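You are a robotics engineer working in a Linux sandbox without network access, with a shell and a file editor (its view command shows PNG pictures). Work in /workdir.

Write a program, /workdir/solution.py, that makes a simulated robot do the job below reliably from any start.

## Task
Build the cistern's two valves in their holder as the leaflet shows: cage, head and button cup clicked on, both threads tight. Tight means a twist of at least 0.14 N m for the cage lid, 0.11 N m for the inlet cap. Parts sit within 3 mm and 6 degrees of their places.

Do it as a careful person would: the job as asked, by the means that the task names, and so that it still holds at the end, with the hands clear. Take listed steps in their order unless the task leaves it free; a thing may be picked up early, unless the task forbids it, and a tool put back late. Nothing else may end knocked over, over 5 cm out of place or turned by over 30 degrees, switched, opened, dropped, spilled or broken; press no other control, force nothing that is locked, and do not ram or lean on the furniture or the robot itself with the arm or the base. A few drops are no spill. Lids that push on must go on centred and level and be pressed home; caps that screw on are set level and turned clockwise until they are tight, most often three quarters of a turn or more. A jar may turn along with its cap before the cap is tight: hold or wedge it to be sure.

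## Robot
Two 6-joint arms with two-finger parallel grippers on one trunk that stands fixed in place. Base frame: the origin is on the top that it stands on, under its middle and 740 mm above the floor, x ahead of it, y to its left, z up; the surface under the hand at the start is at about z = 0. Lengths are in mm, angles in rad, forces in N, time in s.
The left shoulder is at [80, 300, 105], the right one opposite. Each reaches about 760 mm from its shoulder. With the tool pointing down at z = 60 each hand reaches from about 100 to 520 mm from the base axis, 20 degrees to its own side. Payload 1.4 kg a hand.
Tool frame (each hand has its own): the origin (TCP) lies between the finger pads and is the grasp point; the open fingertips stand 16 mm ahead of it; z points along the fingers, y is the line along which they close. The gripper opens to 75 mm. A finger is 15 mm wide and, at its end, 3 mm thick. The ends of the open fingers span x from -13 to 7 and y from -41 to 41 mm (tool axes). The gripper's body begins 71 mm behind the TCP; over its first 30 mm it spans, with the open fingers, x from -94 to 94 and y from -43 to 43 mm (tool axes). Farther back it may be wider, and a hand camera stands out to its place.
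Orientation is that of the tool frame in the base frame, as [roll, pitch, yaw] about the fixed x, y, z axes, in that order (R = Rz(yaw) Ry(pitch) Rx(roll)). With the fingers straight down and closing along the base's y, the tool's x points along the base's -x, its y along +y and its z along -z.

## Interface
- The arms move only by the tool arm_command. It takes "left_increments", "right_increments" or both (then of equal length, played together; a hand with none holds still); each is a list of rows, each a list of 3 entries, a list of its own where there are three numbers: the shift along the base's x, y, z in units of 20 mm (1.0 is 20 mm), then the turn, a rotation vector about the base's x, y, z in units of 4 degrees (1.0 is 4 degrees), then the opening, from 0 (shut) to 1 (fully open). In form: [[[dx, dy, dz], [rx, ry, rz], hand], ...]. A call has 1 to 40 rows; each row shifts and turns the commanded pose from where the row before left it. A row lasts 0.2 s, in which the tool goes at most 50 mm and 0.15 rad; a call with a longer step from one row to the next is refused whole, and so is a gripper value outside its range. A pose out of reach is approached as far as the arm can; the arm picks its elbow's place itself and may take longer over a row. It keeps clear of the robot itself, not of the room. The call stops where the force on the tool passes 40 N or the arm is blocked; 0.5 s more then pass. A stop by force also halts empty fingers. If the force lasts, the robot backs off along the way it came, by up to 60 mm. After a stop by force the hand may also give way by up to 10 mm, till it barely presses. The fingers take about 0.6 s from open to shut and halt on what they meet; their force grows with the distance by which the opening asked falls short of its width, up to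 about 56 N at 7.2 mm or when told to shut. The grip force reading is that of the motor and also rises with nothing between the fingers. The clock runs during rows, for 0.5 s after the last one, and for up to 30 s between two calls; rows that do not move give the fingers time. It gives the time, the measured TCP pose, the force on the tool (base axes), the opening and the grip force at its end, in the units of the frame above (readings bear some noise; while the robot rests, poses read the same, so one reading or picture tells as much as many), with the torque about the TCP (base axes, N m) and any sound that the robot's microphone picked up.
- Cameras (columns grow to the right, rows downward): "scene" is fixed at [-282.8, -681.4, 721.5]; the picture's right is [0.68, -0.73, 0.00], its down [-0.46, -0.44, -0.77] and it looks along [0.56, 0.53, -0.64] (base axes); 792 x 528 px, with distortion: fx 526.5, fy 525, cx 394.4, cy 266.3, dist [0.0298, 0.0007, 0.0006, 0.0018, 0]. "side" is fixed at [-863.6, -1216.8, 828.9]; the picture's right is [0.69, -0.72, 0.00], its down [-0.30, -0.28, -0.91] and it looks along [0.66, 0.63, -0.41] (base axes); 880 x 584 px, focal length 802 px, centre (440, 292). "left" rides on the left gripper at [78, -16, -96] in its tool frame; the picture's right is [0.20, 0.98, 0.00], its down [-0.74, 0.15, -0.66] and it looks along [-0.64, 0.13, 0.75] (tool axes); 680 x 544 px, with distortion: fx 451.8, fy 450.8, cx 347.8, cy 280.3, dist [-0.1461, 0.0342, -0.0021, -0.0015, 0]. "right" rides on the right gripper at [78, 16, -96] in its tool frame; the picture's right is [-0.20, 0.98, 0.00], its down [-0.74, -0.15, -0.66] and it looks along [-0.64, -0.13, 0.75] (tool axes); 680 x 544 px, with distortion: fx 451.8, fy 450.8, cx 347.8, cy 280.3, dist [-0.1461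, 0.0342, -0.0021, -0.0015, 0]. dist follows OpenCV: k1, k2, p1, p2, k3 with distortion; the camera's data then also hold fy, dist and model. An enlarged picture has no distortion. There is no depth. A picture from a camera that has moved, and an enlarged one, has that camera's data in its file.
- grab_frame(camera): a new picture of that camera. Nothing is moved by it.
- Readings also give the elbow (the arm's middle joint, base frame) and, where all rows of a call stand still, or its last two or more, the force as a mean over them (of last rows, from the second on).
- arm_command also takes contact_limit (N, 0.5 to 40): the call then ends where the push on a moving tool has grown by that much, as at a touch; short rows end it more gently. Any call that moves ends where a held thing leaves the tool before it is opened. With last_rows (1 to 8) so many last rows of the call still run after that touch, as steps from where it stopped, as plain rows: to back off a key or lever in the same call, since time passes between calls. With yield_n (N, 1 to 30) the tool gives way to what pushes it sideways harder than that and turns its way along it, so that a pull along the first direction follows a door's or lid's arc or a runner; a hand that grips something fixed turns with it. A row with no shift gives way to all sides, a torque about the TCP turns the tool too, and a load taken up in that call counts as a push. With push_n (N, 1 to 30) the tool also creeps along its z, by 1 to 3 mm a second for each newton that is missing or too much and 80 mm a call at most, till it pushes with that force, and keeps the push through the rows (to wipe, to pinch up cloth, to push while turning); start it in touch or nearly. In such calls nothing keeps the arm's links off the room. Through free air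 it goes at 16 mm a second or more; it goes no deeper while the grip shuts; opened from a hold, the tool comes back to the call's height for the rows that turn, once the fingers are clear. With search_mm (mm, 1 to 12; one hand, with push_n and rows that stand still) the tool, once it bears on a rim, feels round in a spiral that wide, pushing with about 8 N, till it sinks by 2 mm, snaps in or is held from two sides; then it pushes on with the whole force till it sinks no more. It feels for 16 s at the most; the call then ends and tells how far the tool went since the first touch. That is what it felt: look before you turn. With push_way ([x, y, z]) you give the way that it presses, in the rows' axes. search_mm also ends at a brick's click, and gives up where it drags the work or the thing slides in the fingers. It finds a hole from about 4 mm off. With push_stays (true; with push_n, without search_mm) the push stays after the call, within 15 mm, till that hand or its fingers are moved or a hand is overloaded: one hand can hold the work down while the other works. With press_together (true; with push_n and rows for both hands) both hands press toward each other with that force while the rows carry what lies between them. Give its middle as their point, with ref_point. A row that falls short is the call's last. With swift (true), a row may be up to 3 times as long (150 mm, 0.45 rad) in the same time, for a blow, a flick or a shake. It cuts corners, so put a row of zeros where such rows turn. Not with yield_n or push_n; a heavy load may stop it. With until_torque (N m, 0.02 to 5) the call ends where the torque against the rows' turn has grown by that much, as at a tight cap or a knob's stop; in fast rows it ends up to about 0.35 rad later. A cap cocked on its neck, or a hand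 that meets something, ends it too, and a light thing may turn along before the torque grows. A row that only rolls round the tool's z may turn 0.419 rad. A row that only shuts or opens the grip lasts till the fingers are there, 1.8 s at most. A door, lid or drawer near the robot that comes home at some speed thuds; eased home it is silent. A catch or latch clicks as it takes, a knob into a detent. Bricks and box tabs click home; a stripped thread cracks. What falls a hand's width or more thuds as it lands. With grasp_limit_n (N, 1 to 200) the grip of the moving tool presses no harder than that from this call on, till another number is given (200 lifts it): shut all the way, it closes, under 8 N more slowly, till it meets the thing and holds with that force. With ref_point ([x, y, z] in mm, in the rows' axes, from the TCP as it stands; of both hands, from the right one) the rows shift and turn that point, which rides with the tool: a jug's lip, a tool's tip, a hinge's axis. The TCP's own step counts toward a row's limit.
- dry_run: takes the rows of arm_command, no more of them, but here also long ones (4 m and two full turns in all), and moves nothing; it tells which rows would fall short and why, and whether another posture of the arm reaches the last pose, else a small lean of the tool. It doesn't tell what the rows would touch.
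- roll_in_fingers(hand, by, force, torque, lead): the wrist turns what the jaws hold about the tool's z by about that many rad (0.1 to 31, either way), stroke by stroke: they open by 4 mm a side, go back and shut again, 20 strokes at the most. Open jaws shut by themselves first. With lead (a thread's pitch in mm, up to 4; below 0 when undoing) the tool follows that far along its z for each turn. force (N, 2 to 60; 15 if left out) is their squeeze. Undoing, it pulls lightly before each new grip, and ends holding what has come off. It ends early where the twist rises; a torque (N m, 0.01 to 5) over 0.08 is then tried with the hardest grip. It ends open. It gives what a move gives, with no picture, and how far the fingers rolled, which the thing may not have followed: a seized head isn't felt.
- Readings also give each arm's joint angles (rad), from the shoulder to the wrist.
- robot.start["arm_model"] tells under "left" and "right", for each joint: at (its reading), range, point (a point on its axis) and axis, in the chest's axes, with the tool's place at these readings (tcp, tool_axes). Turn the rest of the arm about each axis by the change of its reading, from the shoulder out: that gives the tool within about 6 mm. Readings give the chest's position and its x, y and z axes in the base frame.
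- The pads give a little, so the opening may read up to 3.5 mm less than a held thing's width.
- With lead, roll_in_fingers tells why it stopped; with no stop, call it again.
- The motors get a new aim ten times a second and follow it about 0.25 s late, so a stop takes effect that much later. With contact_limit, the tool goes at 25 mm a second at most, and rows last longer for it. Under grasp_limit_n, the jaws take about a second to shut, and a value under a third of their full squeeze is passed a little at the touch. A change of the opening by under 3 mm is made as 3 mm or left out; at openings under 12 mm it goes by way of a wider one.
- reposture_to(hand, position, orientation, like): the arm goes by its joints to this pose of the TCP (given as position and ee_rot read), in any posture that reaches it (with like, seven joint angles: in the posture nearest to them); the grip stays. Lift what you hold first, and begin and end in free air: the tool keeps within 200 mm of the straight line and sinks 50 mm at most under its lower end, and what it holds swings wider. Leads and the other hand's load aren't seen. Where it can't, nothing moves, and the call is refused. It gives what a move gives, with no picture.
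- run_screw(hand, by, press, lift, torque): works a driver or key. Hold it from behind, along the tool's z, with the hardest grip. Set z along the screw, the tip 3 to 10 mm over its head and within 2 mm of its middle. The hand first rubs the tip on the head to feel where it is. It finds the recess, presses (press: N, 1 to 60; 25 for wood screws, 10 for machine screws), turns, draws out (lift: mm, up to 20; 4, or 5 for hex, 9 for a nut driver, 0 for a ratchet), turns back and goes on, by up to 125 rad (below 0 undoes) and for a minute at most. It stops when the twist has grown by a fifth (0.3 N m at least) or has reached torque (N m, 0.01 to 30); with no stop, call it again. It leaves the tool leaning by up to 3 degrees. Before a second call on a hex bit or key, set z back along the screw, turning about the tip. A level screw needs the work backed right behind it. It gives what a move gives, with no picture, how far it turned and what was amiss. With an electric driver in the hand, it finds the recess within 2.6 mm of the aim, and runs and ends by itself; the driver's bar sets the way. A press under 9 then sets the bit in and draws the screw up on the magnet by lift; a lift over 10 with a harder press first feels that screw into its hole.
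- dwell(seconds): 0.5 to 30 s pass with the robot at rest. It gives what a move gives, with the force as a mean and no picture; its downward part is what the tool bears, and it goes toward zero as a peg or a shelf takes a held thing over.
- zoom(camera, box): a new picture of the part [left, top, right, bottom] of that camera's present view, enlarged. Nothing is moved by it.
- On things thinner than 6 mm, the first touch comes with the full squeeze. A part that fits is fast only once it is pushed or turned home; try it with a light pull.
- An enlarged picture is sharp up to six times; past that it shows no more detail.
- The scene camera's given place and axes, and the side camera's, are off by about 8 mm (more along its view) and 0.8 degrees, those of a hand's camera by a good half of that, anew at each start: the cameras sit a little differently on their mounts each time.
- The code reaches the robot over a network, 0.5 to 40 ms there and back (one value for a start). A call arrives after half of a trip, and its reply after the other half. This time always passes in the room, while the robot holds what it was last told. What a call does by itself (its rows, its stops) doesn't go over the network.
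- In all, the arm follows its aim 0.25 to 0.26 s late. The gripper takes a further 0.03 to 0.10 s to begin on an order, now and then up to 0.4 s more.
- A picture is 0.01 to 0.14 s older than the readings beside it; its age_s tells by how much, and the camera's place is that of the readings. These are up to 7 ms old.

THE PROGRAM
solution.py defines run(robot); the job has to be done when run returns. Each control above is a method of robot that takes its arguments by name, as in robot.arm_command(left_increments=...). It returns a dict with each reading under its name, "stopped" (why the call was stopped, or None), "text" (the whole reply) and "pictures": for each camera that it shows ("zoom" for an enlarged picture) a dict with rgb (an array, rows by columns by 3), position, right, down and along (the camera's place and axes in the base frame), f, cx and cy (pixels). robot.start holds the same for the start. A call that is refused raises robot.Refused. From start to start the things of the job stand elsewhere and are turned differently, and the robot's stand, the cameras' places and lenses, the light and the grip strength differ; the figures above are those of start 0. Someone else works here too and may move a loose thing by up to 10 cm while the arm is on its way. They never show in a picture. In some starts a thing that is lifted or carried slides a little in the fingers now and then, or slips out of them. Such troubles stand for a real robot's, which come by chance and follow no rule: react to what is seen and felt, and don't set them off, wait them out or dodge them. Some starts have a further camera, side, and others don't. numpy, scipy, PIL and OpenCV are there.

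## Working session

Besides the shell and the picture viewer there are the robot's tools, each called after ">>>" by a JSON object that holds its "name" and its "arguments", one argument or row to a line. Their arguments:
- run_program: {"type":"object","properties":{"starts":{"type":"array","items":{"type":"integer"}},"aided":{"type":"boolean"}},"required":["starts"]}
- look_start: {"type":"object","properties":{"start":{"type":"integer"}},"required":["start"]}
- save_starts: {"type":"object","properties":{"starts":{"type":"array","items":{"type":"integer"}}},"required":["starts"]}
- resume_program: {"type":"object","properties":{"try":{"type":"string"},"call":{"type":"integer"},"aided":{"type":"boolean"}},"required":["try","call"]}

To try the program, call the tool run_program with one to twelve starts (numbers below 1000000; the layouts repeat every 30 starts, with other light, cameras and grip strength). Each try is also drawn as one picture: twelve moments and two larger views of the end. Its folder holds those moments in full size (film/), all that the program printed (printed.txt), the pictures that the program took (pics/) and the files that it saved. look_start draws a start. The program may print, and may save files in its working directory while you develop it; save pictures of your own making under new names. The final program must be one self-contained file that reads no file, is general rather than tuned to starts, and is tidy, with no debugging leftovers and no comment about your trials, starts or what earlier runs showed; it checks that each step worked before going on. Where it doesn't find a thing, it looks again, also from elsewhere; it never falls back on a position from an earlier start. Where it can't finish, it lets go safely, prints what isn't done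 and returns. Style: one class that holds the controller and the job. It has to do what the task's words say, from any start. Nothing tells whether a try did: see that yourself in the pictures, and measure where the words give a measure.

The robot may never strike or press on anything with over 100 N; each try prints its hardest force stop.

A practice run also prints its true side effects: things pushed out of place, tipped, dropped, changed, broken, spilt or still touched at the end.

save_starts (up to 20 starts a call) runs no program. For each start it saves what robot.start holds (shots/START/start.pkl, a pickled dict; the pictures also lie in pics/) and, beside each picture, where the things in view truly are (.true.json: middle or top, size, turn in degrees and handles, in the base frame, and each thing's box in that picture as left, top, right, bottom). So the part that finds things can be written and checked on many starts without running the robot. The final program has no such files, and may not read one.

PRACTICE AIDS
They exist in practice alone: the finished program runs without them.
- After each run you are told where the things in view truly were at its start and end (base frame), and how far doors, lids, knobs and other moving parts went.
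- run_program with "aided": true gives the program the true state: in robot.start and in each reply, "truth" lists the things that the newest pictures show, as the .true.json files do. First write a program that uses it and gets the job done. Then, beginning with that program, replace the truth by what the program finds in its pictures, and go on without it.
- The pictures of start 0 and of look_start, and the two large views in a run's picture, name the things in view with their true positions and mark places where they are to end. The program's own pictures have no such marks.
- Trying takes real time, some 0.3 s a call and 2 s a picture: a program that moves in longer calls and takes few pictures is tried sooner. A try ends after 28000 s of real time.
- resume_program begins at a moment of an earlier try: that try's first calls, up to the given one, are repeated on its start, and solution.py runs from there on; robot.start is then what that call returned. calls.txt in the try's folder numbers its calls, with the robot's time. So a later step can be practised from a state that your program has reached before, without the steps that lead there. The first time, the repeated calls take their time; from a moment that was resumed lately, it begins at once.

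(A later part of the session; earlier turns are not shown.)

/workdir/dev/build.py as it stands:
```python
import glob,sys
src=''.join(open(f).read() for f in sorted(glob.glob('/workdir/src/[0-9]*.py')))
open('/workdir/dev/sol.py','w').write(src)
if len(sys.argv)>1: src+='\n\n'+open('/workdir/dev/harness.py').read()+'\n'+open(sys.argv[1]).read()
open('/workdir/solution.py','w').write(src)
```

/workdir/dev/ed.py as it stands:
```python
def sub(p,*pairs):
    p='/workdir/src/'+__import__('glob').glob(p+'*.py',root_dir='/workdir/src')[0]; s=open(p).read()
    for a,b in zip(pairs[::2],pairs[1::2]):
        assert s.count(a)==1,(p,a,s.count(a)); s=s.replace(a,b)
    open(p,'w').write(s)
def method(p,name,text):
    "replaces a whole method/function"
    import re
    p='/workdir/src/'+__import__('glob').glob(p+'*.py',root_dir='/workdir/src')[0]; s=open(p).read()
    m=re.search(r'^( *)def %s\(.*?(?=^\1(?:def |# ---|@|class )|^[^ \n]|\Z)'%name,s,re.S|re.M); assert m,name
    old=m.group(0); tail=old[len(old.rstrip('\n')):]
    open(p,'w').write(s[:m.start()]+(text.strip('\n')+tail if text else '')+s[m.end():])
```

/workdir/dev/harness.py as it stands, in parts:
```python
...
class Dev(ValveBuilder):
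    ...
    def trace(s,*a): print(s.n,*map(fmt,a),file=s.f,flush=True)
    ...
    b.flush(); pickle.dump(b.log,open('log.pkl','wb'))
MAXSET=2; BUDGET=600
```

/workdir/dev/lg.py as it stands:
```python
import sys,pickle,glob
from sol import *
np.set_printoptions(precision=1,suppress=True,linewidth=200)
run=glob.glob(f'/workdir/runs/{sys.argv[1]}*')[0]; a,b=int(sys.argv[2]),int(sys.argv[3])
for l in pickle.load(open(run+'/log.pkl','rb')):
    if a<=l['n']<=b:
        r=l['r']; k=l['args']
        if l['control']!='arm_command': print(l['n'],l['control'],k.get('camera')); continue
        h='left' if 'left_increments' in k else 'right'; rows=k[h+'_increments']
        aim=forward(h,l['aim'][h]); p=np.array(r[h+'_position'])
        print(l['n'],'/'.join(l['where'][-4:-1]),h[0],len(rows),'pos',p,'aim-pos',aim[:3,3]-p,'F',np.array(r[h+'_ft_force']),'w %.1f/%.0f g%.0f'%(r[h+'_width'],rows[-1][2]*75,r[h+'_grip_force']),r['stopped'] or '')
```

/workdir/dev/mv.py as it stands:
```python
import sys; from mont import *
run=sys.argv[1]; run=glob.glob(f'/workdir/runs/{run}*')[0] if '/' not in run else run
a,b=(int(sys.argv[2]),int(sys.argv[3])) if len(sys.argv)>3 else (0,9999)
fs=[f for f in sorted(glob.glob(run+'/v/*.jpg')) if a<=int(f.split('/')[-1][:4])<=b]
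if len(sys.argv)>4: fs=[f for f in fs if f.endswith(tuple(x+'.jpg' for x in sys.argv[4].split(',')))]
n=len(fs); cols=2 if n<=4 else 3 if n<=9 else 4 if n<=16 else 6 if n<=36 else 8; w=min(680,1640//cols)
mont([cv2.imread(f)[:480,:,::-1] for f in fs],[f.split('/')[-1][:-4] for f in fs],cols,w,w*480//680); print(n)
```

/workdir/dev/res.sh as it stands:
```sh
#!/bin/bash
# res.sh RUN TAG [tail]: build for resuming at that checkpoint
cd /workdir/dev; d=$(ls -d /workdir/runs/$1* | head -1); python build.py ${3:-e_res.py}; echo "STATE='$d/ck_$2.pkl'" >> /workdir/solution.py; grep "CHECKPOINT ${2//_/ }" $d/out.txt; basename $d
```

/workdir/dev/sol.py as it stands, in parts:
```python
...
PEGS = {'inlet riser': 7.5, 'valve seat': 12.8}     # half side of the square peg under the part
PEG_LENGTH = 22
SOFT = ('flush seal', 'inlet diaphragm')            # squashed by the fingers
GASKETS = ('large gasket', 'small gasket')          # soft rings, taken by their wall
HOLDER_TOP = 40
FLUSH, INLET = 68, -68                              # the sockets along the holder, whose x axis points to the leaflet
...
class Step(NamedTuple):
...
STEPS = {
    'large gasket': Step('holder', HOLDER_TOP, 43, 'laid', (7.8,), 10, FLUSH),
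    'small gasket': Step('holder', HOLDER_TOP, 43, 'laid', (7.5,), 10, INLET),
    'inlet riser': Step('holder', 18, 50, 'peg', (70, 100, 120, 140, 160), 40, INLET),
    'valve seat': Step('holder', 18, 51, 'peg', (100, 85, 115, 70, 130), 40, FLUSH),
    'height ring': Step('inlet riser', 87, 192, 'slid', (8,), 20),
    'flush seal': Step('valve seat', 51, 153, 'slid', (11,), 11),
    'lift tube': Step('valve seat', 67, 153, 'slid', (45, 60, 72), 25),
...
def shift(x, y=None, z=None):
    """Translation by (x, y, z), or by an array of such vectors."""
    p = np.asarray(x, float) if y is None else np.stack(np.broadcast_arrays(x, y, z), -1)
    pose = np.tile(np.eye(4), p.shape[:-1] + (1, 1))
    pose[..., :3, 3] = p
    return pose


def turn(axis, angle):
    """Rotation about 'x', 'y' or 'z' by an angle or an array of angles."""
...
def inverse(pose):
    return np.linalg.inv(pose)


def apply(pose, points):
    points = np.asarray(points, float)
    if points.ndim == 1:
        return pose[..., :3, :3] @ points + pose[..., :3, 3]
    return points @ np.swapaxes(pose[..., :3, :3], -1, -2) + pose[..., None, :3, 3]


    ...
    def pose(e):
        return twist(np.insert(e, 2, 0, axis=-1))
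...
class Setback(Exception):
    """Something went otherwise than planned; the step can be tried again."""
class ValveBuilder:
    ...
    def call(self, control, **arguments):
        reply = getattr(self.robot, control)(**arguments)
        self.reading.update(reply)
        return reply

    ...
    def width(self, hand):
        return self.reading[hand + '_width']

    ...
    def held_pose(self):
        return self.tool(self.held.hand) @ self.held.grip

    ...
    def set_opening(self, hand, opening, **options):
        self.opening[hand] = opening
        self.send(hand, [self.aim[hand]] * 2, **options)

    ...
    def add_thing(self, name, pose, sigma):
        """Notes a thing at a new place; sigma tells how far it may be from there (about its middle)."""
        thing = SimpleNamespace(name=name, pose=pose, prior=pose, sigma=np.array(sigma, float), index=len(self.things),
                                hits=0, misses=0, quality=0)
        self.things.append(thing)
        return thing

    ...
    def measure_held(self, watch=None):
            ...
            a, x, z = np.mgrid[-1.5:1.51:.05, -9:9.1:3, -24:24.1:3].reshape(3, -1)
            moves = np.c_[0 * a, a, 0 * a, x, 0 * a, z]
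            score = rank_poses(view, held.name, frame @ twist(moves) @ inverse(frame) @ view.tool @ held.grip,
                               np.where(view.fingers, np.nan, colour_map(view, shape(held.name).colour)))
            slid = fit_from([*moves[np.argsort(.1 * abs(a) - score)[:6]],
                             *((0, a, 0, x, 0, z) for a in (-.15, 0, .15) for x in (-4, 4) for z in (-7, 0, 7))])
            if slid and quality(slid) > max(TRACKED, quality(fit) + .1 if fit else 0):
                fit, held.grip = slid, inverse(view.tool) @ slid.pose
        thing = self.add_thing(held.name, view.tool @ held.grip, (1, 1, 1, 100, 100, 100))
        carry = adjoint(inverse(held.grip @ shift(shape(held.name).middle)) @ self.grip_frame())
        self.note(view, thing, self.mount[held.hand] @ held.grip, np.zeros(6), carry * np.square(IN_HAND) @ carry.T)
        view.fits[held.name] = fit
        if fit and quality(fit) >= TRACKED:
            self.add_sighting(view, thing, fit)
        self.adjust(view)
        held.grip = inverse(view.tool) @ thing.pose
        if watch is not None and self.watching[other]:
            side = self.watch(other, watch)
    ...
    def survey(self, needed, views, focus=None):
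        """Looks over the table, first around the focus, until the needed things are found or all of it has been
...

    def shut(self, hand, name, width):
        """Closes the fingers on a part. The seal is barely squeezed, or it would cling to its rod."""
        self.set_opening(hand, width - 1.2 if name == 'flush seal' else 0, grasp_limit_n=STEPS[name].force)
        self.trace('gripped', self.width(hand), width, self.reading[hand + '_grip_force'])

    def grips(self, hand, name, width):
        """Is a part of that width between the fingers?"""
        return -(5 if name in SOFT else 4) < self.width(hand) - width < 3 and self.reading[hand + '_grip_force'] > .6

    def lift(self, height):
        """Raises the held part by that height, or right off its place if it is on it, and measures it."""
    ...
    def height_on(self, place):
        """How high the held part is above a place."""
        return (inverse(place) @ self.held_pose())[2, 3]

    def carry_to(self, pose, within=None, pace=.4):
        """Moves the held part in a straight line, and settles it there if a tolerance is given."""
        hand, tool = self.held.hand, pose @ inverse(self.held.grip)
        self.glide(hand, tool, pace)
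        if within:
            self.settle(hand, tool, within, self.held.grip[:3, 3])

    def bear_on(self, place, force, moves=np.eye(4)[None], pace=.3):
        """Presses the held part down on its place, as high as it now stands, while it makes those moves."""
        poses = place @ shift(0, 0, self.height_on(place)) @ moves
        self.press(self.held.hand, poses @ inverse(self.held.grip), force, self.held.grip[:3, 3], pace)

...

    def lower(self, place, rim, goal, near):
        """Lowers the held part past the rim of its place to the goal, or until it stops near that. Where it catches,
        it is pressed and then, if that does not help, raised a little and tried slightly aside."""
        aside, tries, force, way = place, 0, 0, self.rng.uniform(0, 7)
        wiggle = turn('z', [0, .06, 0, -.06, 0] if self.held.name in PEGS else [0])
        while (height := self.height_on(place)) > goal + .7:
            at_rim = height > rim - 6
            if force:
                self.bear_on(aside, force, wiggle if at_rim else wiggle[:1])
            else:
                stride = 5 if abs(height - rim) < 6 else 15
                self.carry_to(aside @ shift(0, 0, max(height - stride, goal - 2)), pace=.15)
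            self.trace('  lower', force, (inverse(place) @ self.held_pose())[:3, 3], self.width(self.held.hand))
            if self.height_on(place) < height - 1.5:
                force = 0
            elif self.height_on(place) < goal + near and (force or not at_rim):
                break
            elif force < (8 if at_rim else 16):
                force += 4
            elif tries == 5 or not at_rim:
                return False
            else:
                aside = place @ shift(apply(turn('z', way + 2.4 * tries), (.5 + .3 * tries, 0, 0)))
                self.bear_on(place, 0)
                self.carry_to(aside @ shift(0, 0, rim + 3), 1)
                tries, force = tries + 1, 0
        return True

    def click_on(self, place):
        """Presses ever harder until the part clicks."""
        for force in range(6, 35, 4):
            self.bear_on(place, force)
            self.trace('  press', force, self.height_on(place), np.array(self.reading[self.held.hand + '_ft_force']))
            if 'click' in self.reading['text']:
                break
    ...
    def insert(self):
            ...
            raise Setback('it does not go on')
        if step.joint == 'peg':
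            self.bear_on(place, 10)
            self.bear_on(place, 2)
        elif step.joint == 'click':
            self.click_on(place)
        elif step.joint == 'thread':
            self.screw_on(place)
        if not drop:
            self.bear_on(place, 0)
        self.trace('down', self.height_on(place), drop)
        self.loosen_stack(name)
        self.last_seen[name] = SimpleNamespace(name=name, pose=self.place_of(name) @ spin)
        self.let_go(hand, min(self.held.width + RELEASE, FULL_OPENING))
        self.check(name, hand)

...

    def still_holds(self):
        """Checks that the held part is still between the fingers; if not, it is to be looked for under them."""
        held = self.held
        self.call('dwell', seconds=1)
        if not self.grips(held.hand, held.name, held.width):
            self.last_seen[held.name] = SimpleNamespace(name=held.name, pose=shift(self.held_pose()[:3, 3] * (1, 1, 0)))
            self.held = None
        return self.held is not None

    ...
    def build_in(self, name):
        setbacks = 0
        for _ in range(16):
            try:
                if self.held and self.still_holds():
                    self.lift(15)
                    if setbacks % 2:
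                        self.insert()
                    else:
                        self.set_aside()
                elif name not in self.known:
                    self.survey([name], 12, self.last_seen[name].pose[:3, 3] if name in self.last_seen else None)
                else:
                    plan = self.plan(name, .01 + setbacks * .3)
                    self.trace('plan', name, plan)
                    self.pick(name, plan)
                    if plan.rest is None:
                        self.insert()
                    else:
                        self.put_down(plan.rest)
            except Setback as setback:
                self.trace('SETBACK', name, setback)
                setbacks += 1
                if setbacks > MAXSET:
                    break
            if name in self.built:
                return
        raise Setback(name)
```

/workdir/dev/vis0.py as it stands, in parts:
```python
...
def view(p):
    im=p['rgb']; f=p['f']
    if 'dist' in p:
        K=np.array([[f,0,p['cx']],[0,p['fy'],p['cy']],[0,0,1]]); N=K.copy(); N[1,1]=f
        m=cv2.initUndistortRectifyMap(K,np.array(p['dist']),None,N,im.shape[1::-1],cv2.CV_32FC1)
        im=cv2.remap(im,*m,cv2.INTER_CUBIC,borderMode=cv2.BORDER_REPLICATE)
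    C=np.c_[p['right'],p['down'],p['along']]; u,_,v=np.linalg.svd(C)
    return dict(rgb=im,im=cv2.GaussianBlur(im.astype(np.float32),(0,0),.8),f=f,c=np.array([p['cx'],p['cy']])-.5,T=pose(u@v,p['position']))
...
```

```bash
cd /workdir/dev; export OMP_NUM_THREADS=1; python - <<'EOF'
from ed import *
sub('1',"'slid', (11,), 11)","'slid', (11,), 200)","""SOFT = ('flush seal', 'inlet diaphragm')            # squashed by the fingers
""","""SOFT = ('flush seal', 'inlet diaphragm')            # squashed by the fingers
CLINGING = 'flush seal'                             # held by width, not by force: when squeezed it clings to its rod
""")
method('7','shut','''
    def shut(self, hand, name, width):
        """Closes the fingers on a part of that width."""
        for _ in range(3):
            self.set_opening(hand, width - 1.1 if name == CLINGING else 0, grasp_limit_n=STEPS[name].force)
            self.trace('gripped', self.width(hand), width, self.reading[hand + '_grip_force'])
            if name != CLINGING or .6 < width - self.width(hand) < 1.5:
                break
            self.set_opening(hand, width + 5)
''')
method('7','grips','''
    def grips(self, hand, name, width):
        return -(5 if name in SOFT else 4) < self.width(hand) - width < 3
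''')
method('7','still_holds','''
    def lose_held(self):
        """The part is no longer in the fingers; it is to be looked for under them."""
        name = self.held.name
        self.last_seen[name] = SimpleNamespace(name=name, pose=shift(self.held_pose()[:3, 3] * (1, 1, 0)))
        self.held = None

    def still_holds(self):
        self.call('dwell', seconds=1)
        if not self.grips(self.held.hand, self.held.name, self.held.width):
            self.lose_held()
        return self.held is not None
''')
sub('5',"""        thing = self.add_thing(held.name, view.tool @ held.grip, (1, 1, 1, 100, 100, 100))
        carry =""","""        if held.name == CLINGING and fit and fit.filled < .3:
            self.lose_held()
            raise Setback('it has left the fingers')
        thing = self.add_thing(held.name, view.tool @ held.grip, (1, 1, 1, 100, 100, 100))
        carry =""")
EOF
bash res.sh 022_start1 height_ring
```

```text
221 CHECKPOINT height ring t275 c22
022_start1
```

>>> {"name": "resume_program", "arguments": {
  "try": "022_start1",
  "call": 221
}}

```text
start 1: the program ran to its end; ended at 543 s after 275 calls; force stops 0; side effects: none; picture: runs/027_start1/film.png
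truly, at the start (base frame, mm): large gasket middle [439.0, -8.0, 6.0], turned -25.0 degrees; valve seat middle [575.0, -87.0, 77.0], turned 14.0 degrees; flush seal middle [185.0, -280.0, 8.0], turned 12.0 degrees; lift tube middle [160.0, 65.0, 43.0], turned 37.0 degrees; flush float middle [233.0, -199.0, 18.0], turned 161.0 degrees; full flush ring middle [486.0, -188.0, 11.0], turned -62.0 degrees; half flush stud middle [74.0, -108.0, 16.0], turned 153.0 degrees; small gasket middle [216.0, -353.0, 5.0], turned 52.0 degrees; inlet riser middle [475.0, -504.0, 16.0], turned -174.0 degrees; height ring middle [242.0, -640.0, 7.0], turned -179.0 degrees; inlet float middle [286.0, -279.0, 24.0], turned 101.0 degrees; inlet diaphragm middle [467.0, -756.0, 14.0], turned 159.0 degrees; valve cage middle [204.0, -94.0, 28.0], turned 176.0 degrees; cage lid middle [431.0, 186.0, 14.0], turned 175.0 degrees; button cup middle [327.0, -44.0, 14.0], turned -118.0 degrees; inlet head middle [331.0, -564.0, 19.0], turned -142.0 degrees
truly, at the end (base frame, mm): large gasket middle [390.0, -256.0, 46.0], turned -82.0 degrees; valve seat middle [391.0, 63.0, 24.0], turned 30.0 degrees; flush seal middle [374.0, 91.0, 21.0], turned 38.0 degrees; lift tube middle [160.0, 65.0, 43.0], turned 37.0 degrees; flush float middle [233.0, -199.0, 18.0], turned 161.0 degrees; full flush ring middle [486.0, -188.0, 11.0], turned -62.0 degrees; half flush stud middle [74.0, -108.0, 16.0], turned 153.0 degrees; small gasket middle [389.0, -390.0, 46.0], turned 35.0 degrees; inlet riser middle [389.0, -390.0, 115.0], turned 3.0 degrees; height ring middle [389.0, -391.0, 113.0], turned -172.0 degrees; inlet float middle [286.0, -279.0, 24.0], turned 101.0 degrees; inlet diaphragm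 middle [467.0, -756.0, 14.0], turned 159.0 degrees; valve cage middle [204.0, -94.0, 28.0], turned 176.0 degrees; cage lid middle [431.0, 186.0, 14.0], turned 175.0 degrees; button cup middle [327.0, -44.0, 14.0], turned -118.0 degrees; inlet head middle [331.0, -564.0, 19.0], turned -142.0 degrees
Setback('flush seal')
```

```bash
cd /workdir; cut -c1-160 runs/027_start1/out.txt | head -150
```

```text
221 plan flush seal cost 4.2 right h11 t25 open 43 rest None
227 gripped 17.80 18.60 1.10
229  held r 0.83 dg 0.8d 0.8 
232  held r 0.81 lz 0.83 dg 0.7d 1.1 off 0.9d 1.1 -0.2 129.5
235  held r 0.82 lz 0.77 dg 0.5d 0.1 off 0.6d 0.6 -0.5 106.0
236   lower 0 [  0.8   0.5 101.2] 17.80
237   lower 0 [  1.    0.7 100.2] 18.10
238   lower 4 [ 0.8  0.2 99.7] 18.10
239   lower 8 [ 1.  -0.9 96.7] 18.10
240   lower 0 [ 0.6  0.6 97.1] 18.10
241   lower 4 [ 0.3  0.2 96.7] 18.10
242   lower 8 [ 0.7 -0.5 94.7] 18.10
243   lower 0 [ 0.8  2.9 94.6] 17.80
244   lower 4 [ 1.   0.7 94.1] 17.80
245   lower 8 [ 1.4  0.4 93.6] 17.80
246   lower 12 [ 1.4 -0.2 91.1] 17.80
247   lower 0 [ 0.5  3.3 92.7] 18.10
248   lower 4 [ 1.   0.7 92.2] 18.10
249   lower 8 [ 1.   0.4 91.7] 17.80
250   lower 12 [ 0.9  0.1 91.2] 17.80
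251   lower 16 [ 1.3 -1.4 88.8] 17.80
252   lower 0 [ 0.1  3.8 90.8] 17.80
253   lower 4 [ 0.7  1.2 90.4] 18.10
254   lower 8 [ 1.3  0.5 90.1] 17.80
255   lower 12 [ 0.9  0.2 89.3] 17.80
256   lower 16 [ 1.9 -1.7 87. ] 17.80
257   lower 0 [ 0.   3.7 88.8] 18.10
258   lower 4 [ 1.4  0.9 88.5] 18.10
259   lower 8 [-0.   0.5 87.9] 17.80
260   lower 12 [ 0.9  0.1 87.5] 17.80
261   lower 16 [ 1.  -1.1 84.6] 17.80
262   lower 0 [ 1.   3.9 86.7] 18.10
263   lower 4 [ 0.1  0.9 86.4] 18.10
264   lower 8 [ 1.   0.5 86. ] 17.80
265   lower 12 [ 0.4  0.  85. ] 17.80
266   lower 16 [ 2.  -1.  81.9] 17.80
267   lower 0 [ 0.5  2.3 83.6] 18.10
268   lower 4 [ 0.3  0.8 83.5] 18.10
269   lower 8 [ 0.5  0.4 83.1] 17.80
270   lower 12 [ 0.8  0.1 82.7] 17.80
271   lower 16 [ 1.7 -1.  78.8] 17.80
272   lower 0 [ 0.1  3.3 80. ] 18.10
273   lower 4 [ 1.1  1.1 80. ] 18.10
274   lower 8 [ 0.7  0.6 79.6] 17.80
275   lower 12 [ 1.1 -0.  78.9] 17.80
276   lower 16 [ 0.5 -1.5 76.6] 17.80
277   lower 0 [ 1.   2.4 78.1] 18.10
278   lower 4 [ 1.2  1.  78.1] 18.10
279   lower 8 [ 0.8  0.6 77.6] 17.80
280   lower 12 [ 1.  -0.2 77. ] 17.80
281   lower 16 [ 1.4 -1.6 74.3] 17.80
282   lower 0 [ 0.6  2.8 76. ] 18.10
283   lower 4 [ 1.   0.9 76. ] 18.10
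284   lower 8 [ 1.1  0.4 75.4] 17.80
285   lower 12 [ 2.  -0.2 74.8] 17.80
286   lower 16 [ 1.4 -1.7 71.9] 17.80
287   lower 0 [ 1.2  3.  73.6] 18.10
288   lower 4 [ 1.1  0.9 73.5] 18.10
289   lower 8 [ 0.9  0.5 73. ] 17.80
290   lower 12 [ 1.8  0.2 72.6] 17.80
291   lower 16 [ 1.4 -1.4 70.1] 17.80
292   lower 0 [ 0.3  2.3 71.7] 18.10
293   lower 4 [ 0.8  0.8 71.7] 18.10
294   lower 8 [ 1.   0.5 71.1] 17.80
295   lower 12 [ 1.3 -0.3 70.5] 17.80
296   lower 16 [ 1.4 -1.3 68.5] 17.80
297   lower 0 [-0.2  2.9 70. ] 18.10
298   lower 4 [ 1.2  0.9 69.7] 18.10
299   lower 8 [ 0.2  0.4 69.2] 17.80
300   lower 12 [ 0.5  0.  68.7] 17.80
301   lower 16 [ 1.  -1.3 65.9] 17.80
302   lower 0 [ 0.5  1.8 67.4] 18.10
303   lower 4 [ 0.7  0.8 67.5] 18.10
304   lower 8 [ 0.7  0.4 67. ] 18.10
305   lower 12 [ 1.3 -0.4 66.3] 17.80
306   lower 16 [ 1.6 -1.4 63.6] 17.80
307   lower 0 [ 0.7  1.6 65.1] 18.10
308   lower 4 [ 0.5  0.7 65.1] 18.10
309   lower 8 [ 0.6  0.3 64.7] 18.10
310   lower 12 [ 1.3 -0.2 64.1] 17.80
311   lower 16 [ 1.1 -1.7 61.4] 17.80
312   lower 0 [ 0.   1.2 62.9] 18.10
313   lower 4 [ 1.2  0.3 63. ] 18.10
314   lower 8 [ 1.5 -0.1 62.6] 18.10
315   lower 12 [ 1.  -0.4 61.9] 17.80
316   lower 16 [ 1.7 -1.6 58.7] 17.80
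317   lower 0 [-0.1  1.5 60. ] 18.10
318   lower 4 [ 1.1  0.6 59.9] 18.10
319   lower 8 [ 1.3  0.2 59.4] 18.10
320   lower 12 [ 1.2 -0.5 58.8] 18.10
321   lower 16 [ 1.2 -1.9 56. ] 18.10
322   lower 0 [ 0.4  1.3 57.5] 18.10
323   lower 4 [ 0.8  0.5 57.7] 18.10
324   lower 8 [ 0.7  0.1 57.2] 18.10
325   lower 12 [ 1.2 -0.4 56.8] 18.10
326   lower 16 [ 1.  -1.8 54.8] 18.10
327   lower 0 [ 0.8  1.9 56.2] 18.10
328   lower 4 [ 1.5  0.4 56.3] 18.10
329   lower 8 [-0.1  0.2 56. ] 18.10
330   lower 12 [ 0.9 -0.4 55.3] 18.10
331   lower 16 [ 1.  -1.5 53. ] 18.10
332   lower 0 [ 0.4  1.5 54.7] 18.10
333   lower 4 [ 0.5  0.7 54.7] 18.10
334   lower 8 [ 0.1  0.2 54.2] 18.10
335   lower 12 [ 0.5 -0.2 53.7] 18.10
336   lower 16 [ 0.8 -1.3 51.2] 18.10
337   lower 0 [ 1.   1.6 52.8] 18.10
338   lower 4 [ 0.6  0.9 52.9] 18.10
339   lower 8 [ 0.5  0.5 52.4] 18.10
340   lower 12 [ 1.1  0.  51.8] 18.10
341   lower 16 [ 1.2 -1.5 49.5] 18.10
342   lower 0 [-0.4  1.5 50.8] 18.10
343   lower 4 [-0.1  0.8 51. ] 18.10
344   lower 8 [ 0.3  0.2 50.7] 18.10
345   lower 12 [ 0.7 -0.2 49.8] 18.10
346   lower 16 [ 1.2 -1.6 48.9] 18.10
349  held r 0.76 lz 0.76 dg 3.5d 1.6 off 3.2d -2.5 0.9 109.3
357  held r 0.75 lz 0.79 dg 0.4d 0.7 off 0.4d -0.2 0.7 104.8
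358   lower 0 [-0.3 -0.4 99.3] 17.80
359   lower 0 [ 0.3 -0.9 92.7] 17.80
360   lower 0 [ 0.3  1.3 78.6] 17.80
361   lower 0 [ 0.8  6.4 72.4] 18.10
362   lower 0 [ 0.4 15.6 70. ] 18.10
363   lower 0 [ 1.1 16.4 69.4] 18.10
364   lower 4 [ 0.9 11.4 71. ] 18.10
365   lower 8 [ 1.7  9.2 70.7] 18.10
366   lower 12 [ 2.4  9.1 69.7] 18.10
367   lower 16 [ 2.6 11.  67.9] 18.10
368   lower 0 [ 0.8 15.6 69.5] 18.10
369   lower 4 [ 1.6  9.6 71.3] 18.10
370   lower 8 [ 1.9  8.8 70.7] 17.80
371   lower 12 [ 2.6  7.8 69.9] 17.80
372   lower 16 [ 1.8 10.7 68.2] 18.10
373   lower 0 [ 1.5 16.2 69.3] 18.10
374   lower 4 [ 1.1 10.4 71. ] 18.10
375   lower 8 [ 1.2  9.2 70.7] 17.80
376   lower 12 [ 1.7  8.4 69.7] 17.80
377   lower 16 [ 2.2 10.9 67.9] 18.10
378   lower 0 [ 1.3 17.8 68.9] 18.10
379   lower 4 [ 2.   8.9 71. ] 18.10
380   lower 8 [ 1.1  8.4 70.5] 17.80
381   lower 12 [ 1.7  8.2 69.6] 17.80
382   lower 16 [ 2.1 13.  67.1] 18.10
383   lower 0 [ 1.2 17.5 68.7] 18.10
384   lower 4 [ 0.8 10.1 70.7] 17.80
385   lower 8 [ 1.5  8.8 70.5] 17.80
386   lower 12 [ 2.2  8.1 69.4] 17.80
387   lower 16 [ 1.7 11.4 67.6] 18.10
388   lower 0 [ 1.1 15.9 69. ] 18.10
389   lower 4 [ 1.4  9.4 70.9] 17.80
```

```bash
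cd /workdir; cut -c1-160 runs/027_start1/out.txt | grep -v lower | tail -30; cd dev; python lg.py 027_start1 234 246 | cut -c1-170; python lg.py 027_start1 345 363 | cut -c1-170;  python mv.py 027_start1 230 360
```

```text
221 plan flush seal cost 4.2 right h11 t25 open 43 rest None
227 gripped 17.80 18.60 1.10
229  held r 0.83 dg 0.8d 0.8 
232  held r 0.81 lz 0.83 dg 0.7d 1.1 off 0.9d 1.1 -0.2 129.5
235  held r 0.82 lz 0.77 dg 0.5d 0.1 off 0.6d 0.6 -0.5 106.0
349  held r 0.76 lz 0.76 dg 3.5d 1.6 off 3.2d -2.5 0.9 109.3
357  held r 0.75 lz 0.79 dg 0.4d 0.7 off 0.4d -0.2 0.7 104.8
410  held r 0.78 lz 0.83 dg 7.9d 3.1 off 7.7d 2.8 -0.7 109.5
416  held r 0.78 lz 0.77 dg 0.1d 1.0 off 0.1d -0.6 -0.0 105.8
432 SETBACK flush seal it does not go on
435  held r 0.82 dg 3.9d 1.0 
438  held r 0.82 lz 0.79 dg 1.2d 0.6 off 1.0d -1.3 -0.9 126.0
446  held r 0.82 lz 0.81 dg 0.2d 0.6 off 0.0d -0.2 -0.1 104.9
458  held r 0.82 lz 0.78 dg 1.3d 0.4 off 1.2d -0.3 0.5 110.6
462  held r 0.82 lz 0.81 dg 0.1d 0.0 off 0.1d -0.6 -0.1 105.7
475  held r 0.81 lz 0.76 dg 1.9d 0.4 off 1.4d 1.1 0.9 110.0
479  held r 0.80 lz 0.84 dg 0.1d 0.4 off 0.4d -0.3 0.5 106.1
489 SETBACK flush seal it does not go on
492  held r 0.75 dg 3.4d 0.3 
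496 TEXT stopped in row 25 (right hand): the held thing left the tool; the commanded pose is now the measured one
496 SETBACK flush seal stopped in row 25 (right hand): the held thing left the tool; the commanded pose is now the measured one
496 Setback('flush seal')
234 grab_frame right
235 zoom left
236 lower/carry_to/glide r 1 pos [ 389.9 -254.5  192.2] aim-pos [-0.7  1.2 -0. ] F [ 4.  -0.7  2.5] w 17.8/18 g1 
237 lower/carry_to/glide r 2 pos [ 389.7 -254.6  191.2] aim-pos [-0.5  1.5 -3.8] F [-0.3  0.1  1.4] w 18.1/18 g5 
238 lower/bear_on/press r 2 pos [ 389.4 -254.5  190.6] aim-pos [ -8.2  -0.2 -10.7] F [1.6 0.3 4.6] w 18.1/18 g5 
239 lower/bear_on/press r 2 pos [ 388.6 -254.8  187.6] aim-pos [-16.   -1.4 -19. ] F [1.3 0.6 7.7] w 18.1/18 g4 
240 lower/carry_to/glide r 2 pos [ 389.5 -254.3  188.1] aim-pos [-0.4  1.5 -5.3] F [2.7 0.5 4.8] w 18.1/18 g5 
241 lower/bear_on/press r 2 pos [ 389.5 -254.   187.6] aim-pos [ -8.4  -0.7 -10.9] F [ 2.1 -1.5  4.7] w 18.1/18 g4 
242 lower/bear_on/press r 2 pos [ 389.  -254.4  185.6] aim-pos [-16.7  -1.8 -20.1] F [-1.4 -0.3  5.5] w 18.1/18 g4 
243 lower/carry_to/glide r 3 pos [ 391.3 -254.1  185.6] aim-pos [ -2.2   1.1 -14.8] F [0.1 0.9 7.1] w 17.8/18 g5 
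244 lower/bear_on/press r 2 pos [ 390.  -254.5  185. ] aim-pos [ -9.   -0.3 -10.8] F [-0.9 -0.7  3.2] w 17.8/18 g4 
245 lower/bear_on/press r 2 pos [ 389.8 -255.   184.5] aim-pos [-17.6  -1.2 -21.6] F [0.3 0.6 8.7] w 17.8/18 g4 
246 lower/bear_on/press r 2 pos [ 389.3 -255.   182. ] aim-pos [-26.4  -2.8 -29.6] F [ 0.   0.2 10.3] w 17.8/18 g4 
345 lower/bear_on/press r 2 pos [ 388.9 -254.5  140.8] aim-pos [-30.4  -3.8 -31.4] F [ 0.5  0.5 11.8] w 18.1/18 g4 
346 lower/bear_on/press r 2 pos [ 387.7 -255.2  139.9] aim-pos [-40.3  -4.9 -40.6] F [ 0.2  0.4 14.5] w 18.1/18 g4 
347 insert/carry_to/glide r 6 pos [ 387.8 -252.5  199.2] aim-pos [ 1.7 -0.3  1.8] F [-2.7 -1.2 -3.7] w 17.8/18 g5 
348 grab_frame right
349 zoom left
350 line_up/carry_to/glide r 2 pos [ 390.6 -252.9  194. ] aim-pos [ 1.1 -0.7  1.8] F [-0.4  0.2 -1.5] w 17.8/18 g4 
351 line_up/carry_to/settle r 1 pos [ 391.2 -252.5  195.9] aim-pos [ 1.1 -1.2  1.8] F [-1.   0.7 -0.8] w 17.8/18 g4 
352 line_up/carry_to/settle r 1 pos [ 390.6 -253.   195.1] aim-pos [ 1.2 -1.5  1.2] F [ 0.9 -0.9 -0.3] w 17.8/18 g4 
353 line_up/carry_to/settle r 1 pos [ 390.7 -253.2  195. ] aim-pos [ 1.9 -1.3  2.2] F [-1.1  0.3 -1.4] w 17.8/18 g4 
354 line_up/carry_to/settle r 1 pos [ 391.4 -254.5  195.1] aim-pos [ 1.4 -0.1  2.5] F [-2.   0.6 -2.5] w 17.8/18 g4 
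355 line_up/carry_to/settle r 1 pos [ 391.4 -253.6  194.6] aim-pos [0.8 0.2 3.2] F [1.4 0.3 0.6] w 17.8/18 g4 
356 grab_frame right
357 zoom left
358 lower/carry_to/glide r 1 pos [ 391.  -254.4  189.1] aim-pos [ 1.4 -0.7  2. ] F [1.4 0.5 1.3] w 17.8/18 g4 
359 lower/carry_to/glide r 1 pos [ 390.7 -255.1  182.5] aim-pos [ 1.6 -0.   3.2] F [ 1.2  0.5 -0.2] w 17.8/18 g4 
360 lower/carry_to/glide r 3 pos [ 392.5 -254.7  168.5] aim-pos [-0.2 -0.1  0.7] F [1.1 0.3 0.5] w 17.8/18 g4 
361 lower/carry_to/glide r 3 pos [ 396.9 -254.3  162.4] aim-pos [-4.6 -0.5 -7.3] F [2.  0.9 4.1] w 18.1/18 g5 
362 lower/carry_to/glide r 4 pos [ 405.1 -252.3  160. ] aim-pos [-12.6  -2.5 -12.9] F [ 1.3 -0.8  5.1] w 18.1/18 g4 
363 lower/carry_to/glide r 5 pos [ 405.8 -252.8  159.4] aim-pos [-14.7  -2.6 -15.1] F [ 0.9 -0.1  4.4] w 18.1/18 g4 
8
```

View /workdir/pics/m1.png

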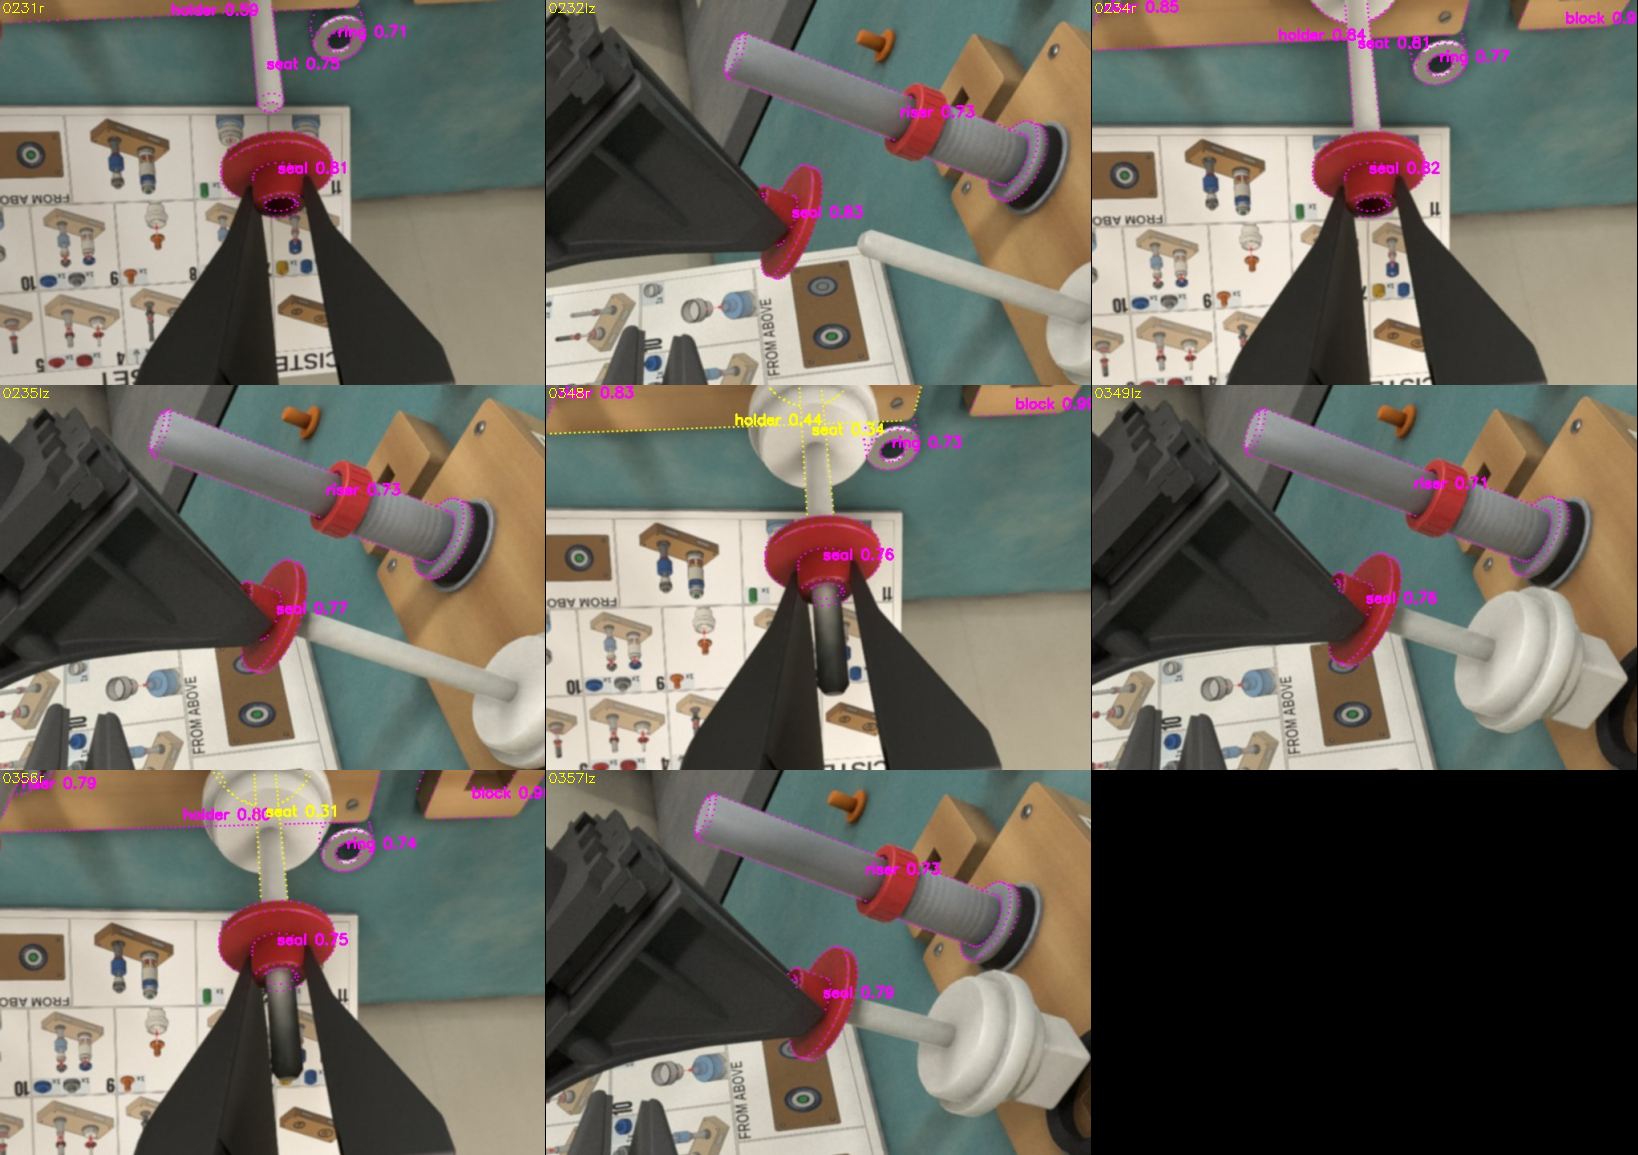

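```bash
cd /workdir/dev; export OMP_NUM_THREADS=1; python - <<'EOF'
from ed import *
method('7','lower','''
    def lower(self, place, rim, goal, near):
        """Lowers the held part past the rim of its place to the goal, or until it stops near that. Where it catches,
        it is pressed and then, if that does not help, raised a little and tried slightly aside. Tells whether it
        is on; a part that sticks on its rod is, for it slides down once the fingers open."""
        name, hand = self.held.name, self.held.hand
        aside, tries, force, way = place, 0, 0, self.rng.uniform(0, 7)
        wiggle = turn('z', [0, .06, 0, -.06, 0] if name in PEGS else [0])
        lowest = self.height_on(place)
        while (height := self.height_on(place)) > goal + .7:
            at_rim = height > rim - 6
            if name == CLINGING and not at_rim and self.reading[hand + '_grip_force'] > 2.5:
                break
            if force:
                self.bear_on(aside, force, wiggle if at_rim else wiggle[:1])
            else:
                stride = 5 if abs(height - rim) < 6 else 15
                self.carry_to(aside @ shift(0, 0, max(height - stride, goal - 2)), pace=.15)
            self.trace('  lower', force, (inverse(place) @ self.held_pose())[:3, 3], self.width(hand))
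            if self.height_on(place) < lowest - 1.5:
                force, lowest = 0, self.height_on(place)
            elif self.height_on(place) < goal + near and (force or not at_rim):
                break
            elif force < (8 if at_rim and name != CLINGING else 12):
                force += 4
            elif tries == 5 or not at_rim:
                return not at_rim and STEPS[name].joint == 'slid'
            else:
                aside = place @ shift(apply(turn('z', way + 2.4 * tries), (.5 + .3 * tries, 0, 0)))
                self.bear_on(place, 0)
                self.carry_to(aside @ shift(0, 0, rim + 3), 1)
                tries, force, lowest = tries + 1, 0, self.height_on(place)
        return True
''')
sub('7',"""        if not drop:
            self.bear_on(place, 0)
""","""        if not drop or name == CLINGING:
            self.bear_on(place, 0)
""","width - 1.1 if name == CLINGING","width - .8 if name == CLINGING",".6 < width - self.width(hand) < 1.5",".4 < width - self.width(hand) < 1.3")
EOF
bash res.sh 022_start1 height_ring
```

```text
221 CHECKPOINT height ring t275 c22
022_start1
```

>>> {"name": "resume_program", "arguments": {
  "try": "022_start1",
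  "call": 221
}}

```text
start 1: the program ran to its end; ended at 907 s after 375 calls; force stops 0; side effects: none; picture: runs/028_start1/film.png
truly, at the start (base frame, mm): large gasket middle [439.0, -8.0, 6.0], turned -25.0 degrees; valve seat middle [575.0, -87.0, 77.0], turned 14.0 degrees; flush seal middle [185.0, -280.0, 8.0], turned 12.0 degrees; lift tube middle [160.0, 65.0, 43.0], turned 37.0 degrees; flush float middle [233.0, -199.0, 18.0], turned 161.0 degrees; full flush ring middle [486.0, -188.0, 11.0], turned -62.0 degrees; half flush stud middle [74.0, -108.0, 16.0], turned 153.0 degrees; small gasket middle [216.0, -353.0, 5.0], turned 52.0 degrees; inlet riser middle [475.0, -504.0, 16.0], turned -174.0 degrees; height ring middle [242.0, -640.0, 7.0], turned -179.0 degrees; inlet float middle [286.0, -279.0, 24.0], turned 101.0 degrees; inlet diaphragm middle [467.0, -756.0, 14.0], turned 159.0 degrees; valve cage middle [204.0, -94.0, 28.0], turned 176.0 degrees; cage lid middle [431.0, 186.0, 14.0], turned 175.0 degrees; button cup middle [327.0, -44.0, 14.0], turned -118.0 degrees; inlet head middle [331.0, -564.0, 19.0], turned -142.0 degrees
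truly, at the end (base frame, mm): large gasket middle [390.0, -256.0, 46.0], turned -82.0 degrees; valve seat middle [390.0, -255.0, 95.0], turned 1.0 degrees; flush seal middle [291.0, -294.0, 56.0], turned -2.0 degrees; lift tube middle [160.0, 65.0, 43.0], turned 37.0 degrees; flush float middle [233.0, -199.0, 18.0], turned 161.0 degrees; full flush ring middle [486.0, -188.0, 11.0], turned -62.0 degrees; half flush stud middle [74.0, -108.0, 16.0], turned 153.0 degrees; small gasket middle [389.0, -390.0, 46.0], turned 35.0 degrees; inlet riser middle [389.0, -390.0, 115.0], turned 3.0 degrees; height ring middle [389.0, -391.0, 113.0], turned -172.0 degrees; inlet float middle [287.0, -280.0, 24.0], turned 104.0 degrees; inlet diaphragm middle [467.0, -756.0, 14.0], turned 159.0 degrees; valve cage middle [204.0, -94.0, 28.0], turned 176.0 degrees; button cup middle [327.0, -44.0, 14.0], turned -118.0 degrees; inlet head middle [331.0, -564.0, 19.0], turned -142.0 degrees; inlet cap middle [194.0, -429.0, 15.0], turned -119.0 degrees
Setback('flush seal')
```

```bash
cd /workdir; cut -c1-150 runs/028_start1/out.txt | grep -v "lower 0" | head -120
```

```text
221 plan flush seal cost 4.2 right h11 t25 open 43 rest None
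227 gripped 18.10 18.60 1.10
229  held r 0.78 dg 1.1d 1.1 
231 SETBACK flush seal it has left the fingers
596 Setback('flush seal')
```

```bash
cd /workdir/dev; export OMP_NUM_THREADS=1; python - <<'EOF'
from ed import *
sub('7',"width - .8 if name == CLINGING","width - 1.4 if name == CLINGING",".4 < width - self.width(hand) < 1.3",".9 < width - self.width(hand) < 2",
"""                    self.survey([name], 12, self.last_seen[name].pose[:3, 3] if name in self.last_seen else None)
""","""                    self.survey([name], 12, self.last_seen[name].pose[:3, 3] if name in self.last_seen else None)
                    if name not in self.known:
                        raise Setback('it is nowhere to be seen')
""")
EOF
sed -i 's/MAXSET=2; BUDGET=600/MAXSET=1; BUDGET=600/' harness.py; bash res.sh 022_start1 height_ring
```

```text
221 CHECKPOINT height ring t275 c22
022_start1
```

>>> {"name": "resume_program", "arguments": {
  "try": "022_start1",
  "call": 221
}}

```text
start 1: the program ran to its end; ended at 383 s after 81 calls; force stops 0; side effects: cv seal is still touched; picture: runs/029_start1/film.png
truly, at the start (base frame, mm): large gasket middle [439.0, -8.0, 6.0], turned -25.0 degrees; valve seat middle [575.0, -87.0, 77.0], turned 14.0 degrees; flush seal middle [185.0, -280.0, 8.0], turned 12.0 degrees; lift tube middle [160.0, 65.0, 43.0], turned 37.0 degrees; flush float middle [233.0, -199.0, 18.0], turned 161.0 degrees; full flush ring middle [486.0, -188.0, 11.0], turned -62.0 degrees; half flush stud middle [74.0, -108.0, 16.0], turned 153.0 degrees; small gasket middle [216.0, -353.0, 5.0], turned 52.0 degrees; inlet riser middle [475.0, -504.0, 16.0], turned -174.0 degrees; height ring middle [242.0, -640.0, 7.0], turned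 -179.0 degrees; inlet float middle [286.0, -279.0, 24.0], turned 101.0 degrees; inlet diaphragm middle [467.0, -756.0, 14.0], turned 159.0 degrees; valve cage middle [204.0, -94.0, 28.0], turned 176.0 degrees; cage lid middle [431.0, 186.0, 14.0], turned 175.0 degrees; button cup middle [327.0, -44.0, 14.0], turned -118.0 degrees; inlet head middle [331.0, -564.0, 19.0], turned -142.0 degrees
truly, at the end (base frame, mm): large gasket middle [389.0, -255.0, 46.0], turned -82.0 degrees; valve seat middle [389.0, -256.0, 95.0], turned 0.0 degrees; flush seal middle [228.0, -44.0, 200.0], turned 55.0 degrees; lift tube middle [160.0, 65.0, 43.0], turned 37.0 degrees; flush float middle [233.0, -199.0, 18.0], turned 161.0 degrees; full flush ring middle [486.0, -188.0, 11.0], turned -62.0 degrees; half flush stud middle [74.0, -108.0, 16.0], turned 153.0 degrees; small gasket middle [389.0, -390.0, 46.0], turned 35.0 degrees; inlet riser middle [389.0, -390.0, 115.0], turned 3.0 degrees; height ring middle [389.0, -391.0, 113.0], turned -172.0 degrees; inlet float middle [286.0, -279.0, 24.0], turned 101.0 degrees; inlet diaphragm middle [467.0, -756.0, 14.0], turned 159.0 degrees; valve cage middle [204.0, -94.0, 28.0], turned 176.0 degrees; cage lid middle [431.0, 186.0, 14.0], turned 175.0 degrees; button cup middle [327.0, -44.0, 14.0], turned -118.0 degrees; inlet head middle [331.0, -564.0, 19.0], turned -142.0 degrees
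Setback('flush seal')
```

```bash
cd /workdir; cut -c1-150 runs/029_start1/out.txt | grep -v "lower 0" | head -120
```

```text
221 plan flush seal cost 4.2 right h11 t25 open 43 rest None
227 gripped 19.70 18.60 17.90
229 gripped 17.00 18.60 1.70
231  held r 0.73 dg 2.4d 5.4 
234  held r 0.79 lz 0.79 dg 3.3d 7.5 off 2.6d 1.7 -0.0 121.2
237  held r 0.83 lz 0.82 dg 0.6d 1.9 off 0.7d -0.2 -0.7 103.9
242   lower 4 [ 1.2  3.  93.8] 16.80
252   lower 4 [ 0.8 11.5 52.9] 16.80
256   lower 4 [ 1.3 14.2 47.5] 16.80
257   lower 8 [ 1.3 13.2 46.5] 16.80
259   lower 4 [ 1.  14.8 45.7] 16.80
260   lower 8 [ 0.8 13.8 44.8] 16.80
262   lower 4 [ 1.3 15.5 44.7] 16.80
263   lower 8 [ 0.7 14.6 43.7] 16.80
264   lower 12 [ 1.  13.2 43.1] 16.80
266   lower 4 [ 0.7 16.1 43.1] 16.80
267   lower 8 [ 0.8 14.3 42.2] 16.80
268   lower 12 [ 1.3 13.7 41.5] 16.80
270   lower 4 [ 1.1 15.9 43.1] 16.80
271   lower 8 [ 1.1 14.4 41.9] 16.80
272   lower 12 [ 0.3 13.9 41.4] 16.80
273 down 45.61 30.00
277 check 0.22 0.19
277 SETBACK flush seal it is not on its place
302 SETBACK flush seal it is nowhere to be seen
302 Setback('flush seal')
```

```bash
cd /workdir/dev; python lg.py 029_start1 222 246 | cut -c1-170; python mv.py 029_start1 222 278
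```

```text
222 build_in/pick/travel r 14 pos [ 187.2 -306.1   74.1] aim-pos [-1.5  1.7 -1.6] F [ 1.3 -0.8  1. ] w 41.8/43 g0 
223 grab_frame right
224 build_in/pick/glide r 5 pos [ 184.4 -279.9   22.6] aim-pos [-0.5  0.7 -0. ] F [ 1.5 -1.6  1.2] w 41.8/43 g0 
225 grab_frame right
226 build_in/pick/glide r 1 pos [ 184.3 -280.3   22. ] aim-pos [0.6 0.4 1. ] F [-0.1  0.6  0.2] w 41.8/43 g0 
227 pick/shut/set_opening r 2 pos [ 184.2 -280.    22.1] aim-pos [0.7 0.1 0.9] F [-0.8  0.8 -0.2] w 19.7/17 g18 
228 pick/shut/set_opening r 2 pos [ 185.1 -280.3   22.9] aim-pos [-0.2  0.4  0.1] F [-1.3  0.1  1.5] w 23.7/24 g1 
229 pick/shut/set_opening r 2 pos [ 184.4 -280.1   23.1] aim-pos [ 0.5  0.2 -0.1] F [ 0.  -0.4  0.8] w 17.0/17 g2 
230 pick/lift/glide r 4 pos [ 184.7 -280.9   68.4] aim-pos [0.8 1.1 0.7] F [ 0.1  0.  -0.5] w 17.0/17 g1 
231 grab_frame right
232 insert/bring_over/travel r 23 pos [ 393.2 -254.3  219.3] aim-pos [ 0.7  0.3 -1.5] F [-0.5  0.4  0. ] w 16.8/17 g1 
233 grab_frame right
234 zoom left
235 line_up/carry_to/glide r 2 pos [ 391.9 -253.8  203.4] aim-pos [ 1.1  0.5 -1.2] F [ 1.4 -0.2  2.2] w 17.0/17 g1 
236 grab_frame right
237 zoom left
238 lower/carry_to/glide r 2 pos [ 393.6 -254.   199.9] aim-pos [-0.5  1.7 -3.2] F [1.9 0.3 3.5] w 16.8/17 g0 
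239 lower/carry_to/glide r 2 pos [ 395.  -253.7  198.2] aim-pos [-2.1  1.7 -4.6] F [0.4 0.  1.7] w 16.8/17 g0 
240 lower/carry_to/glide r 2 pos [ 396.4 -253.3  196.7] aim-pos [-4.5  1.1 -5.3] F [3.1 0.  3.4] w 16.8/17 g0 
241 lower/carry_to/glide r 2 pos [ 396.9 -254.   195.7] aim-pos [-5.2  1.7 -5.9] F [-1.5 -0.4 -1.2] w 16.8/17 g0 
242 lower/bear_on/press r 2 pos [ 395.5 -253.4  193.4] aim-pos [-9.8 -0.6 -8.6] F [0.5 0.3 2.3] w 16.8/17 g1 
243 lower/carry_to/glide r 3 pos [ 400.8 -253.5  184.9] aim-pos [-8.4  1.2 -6.2] F [4.1 0.6 5. ] w 16.8/17 g0 
244 lower/carry_to/glide r 4 pos [ 402.7 -252.3  177.8] aim-pos [-10.4   0.4  -8.9] F [4.  0.7 4.3] w 16.8/17 g1 
245 lower/carry_to/glide r 4 pos [ 404.7 -251.6  172.1] aim-pos [-13.5  -0.9 -11.3] F [-0.8 -0.3  1.1] w 16.8/17 g1 
246 lower/carry_to/glide r 4 pos [ 406.2 -251.7  168.7] aim-pos [-15.   -1.1 -13.4] F [ 1.4 -0.1  2.6] w 17.0/17 g2 
9
```

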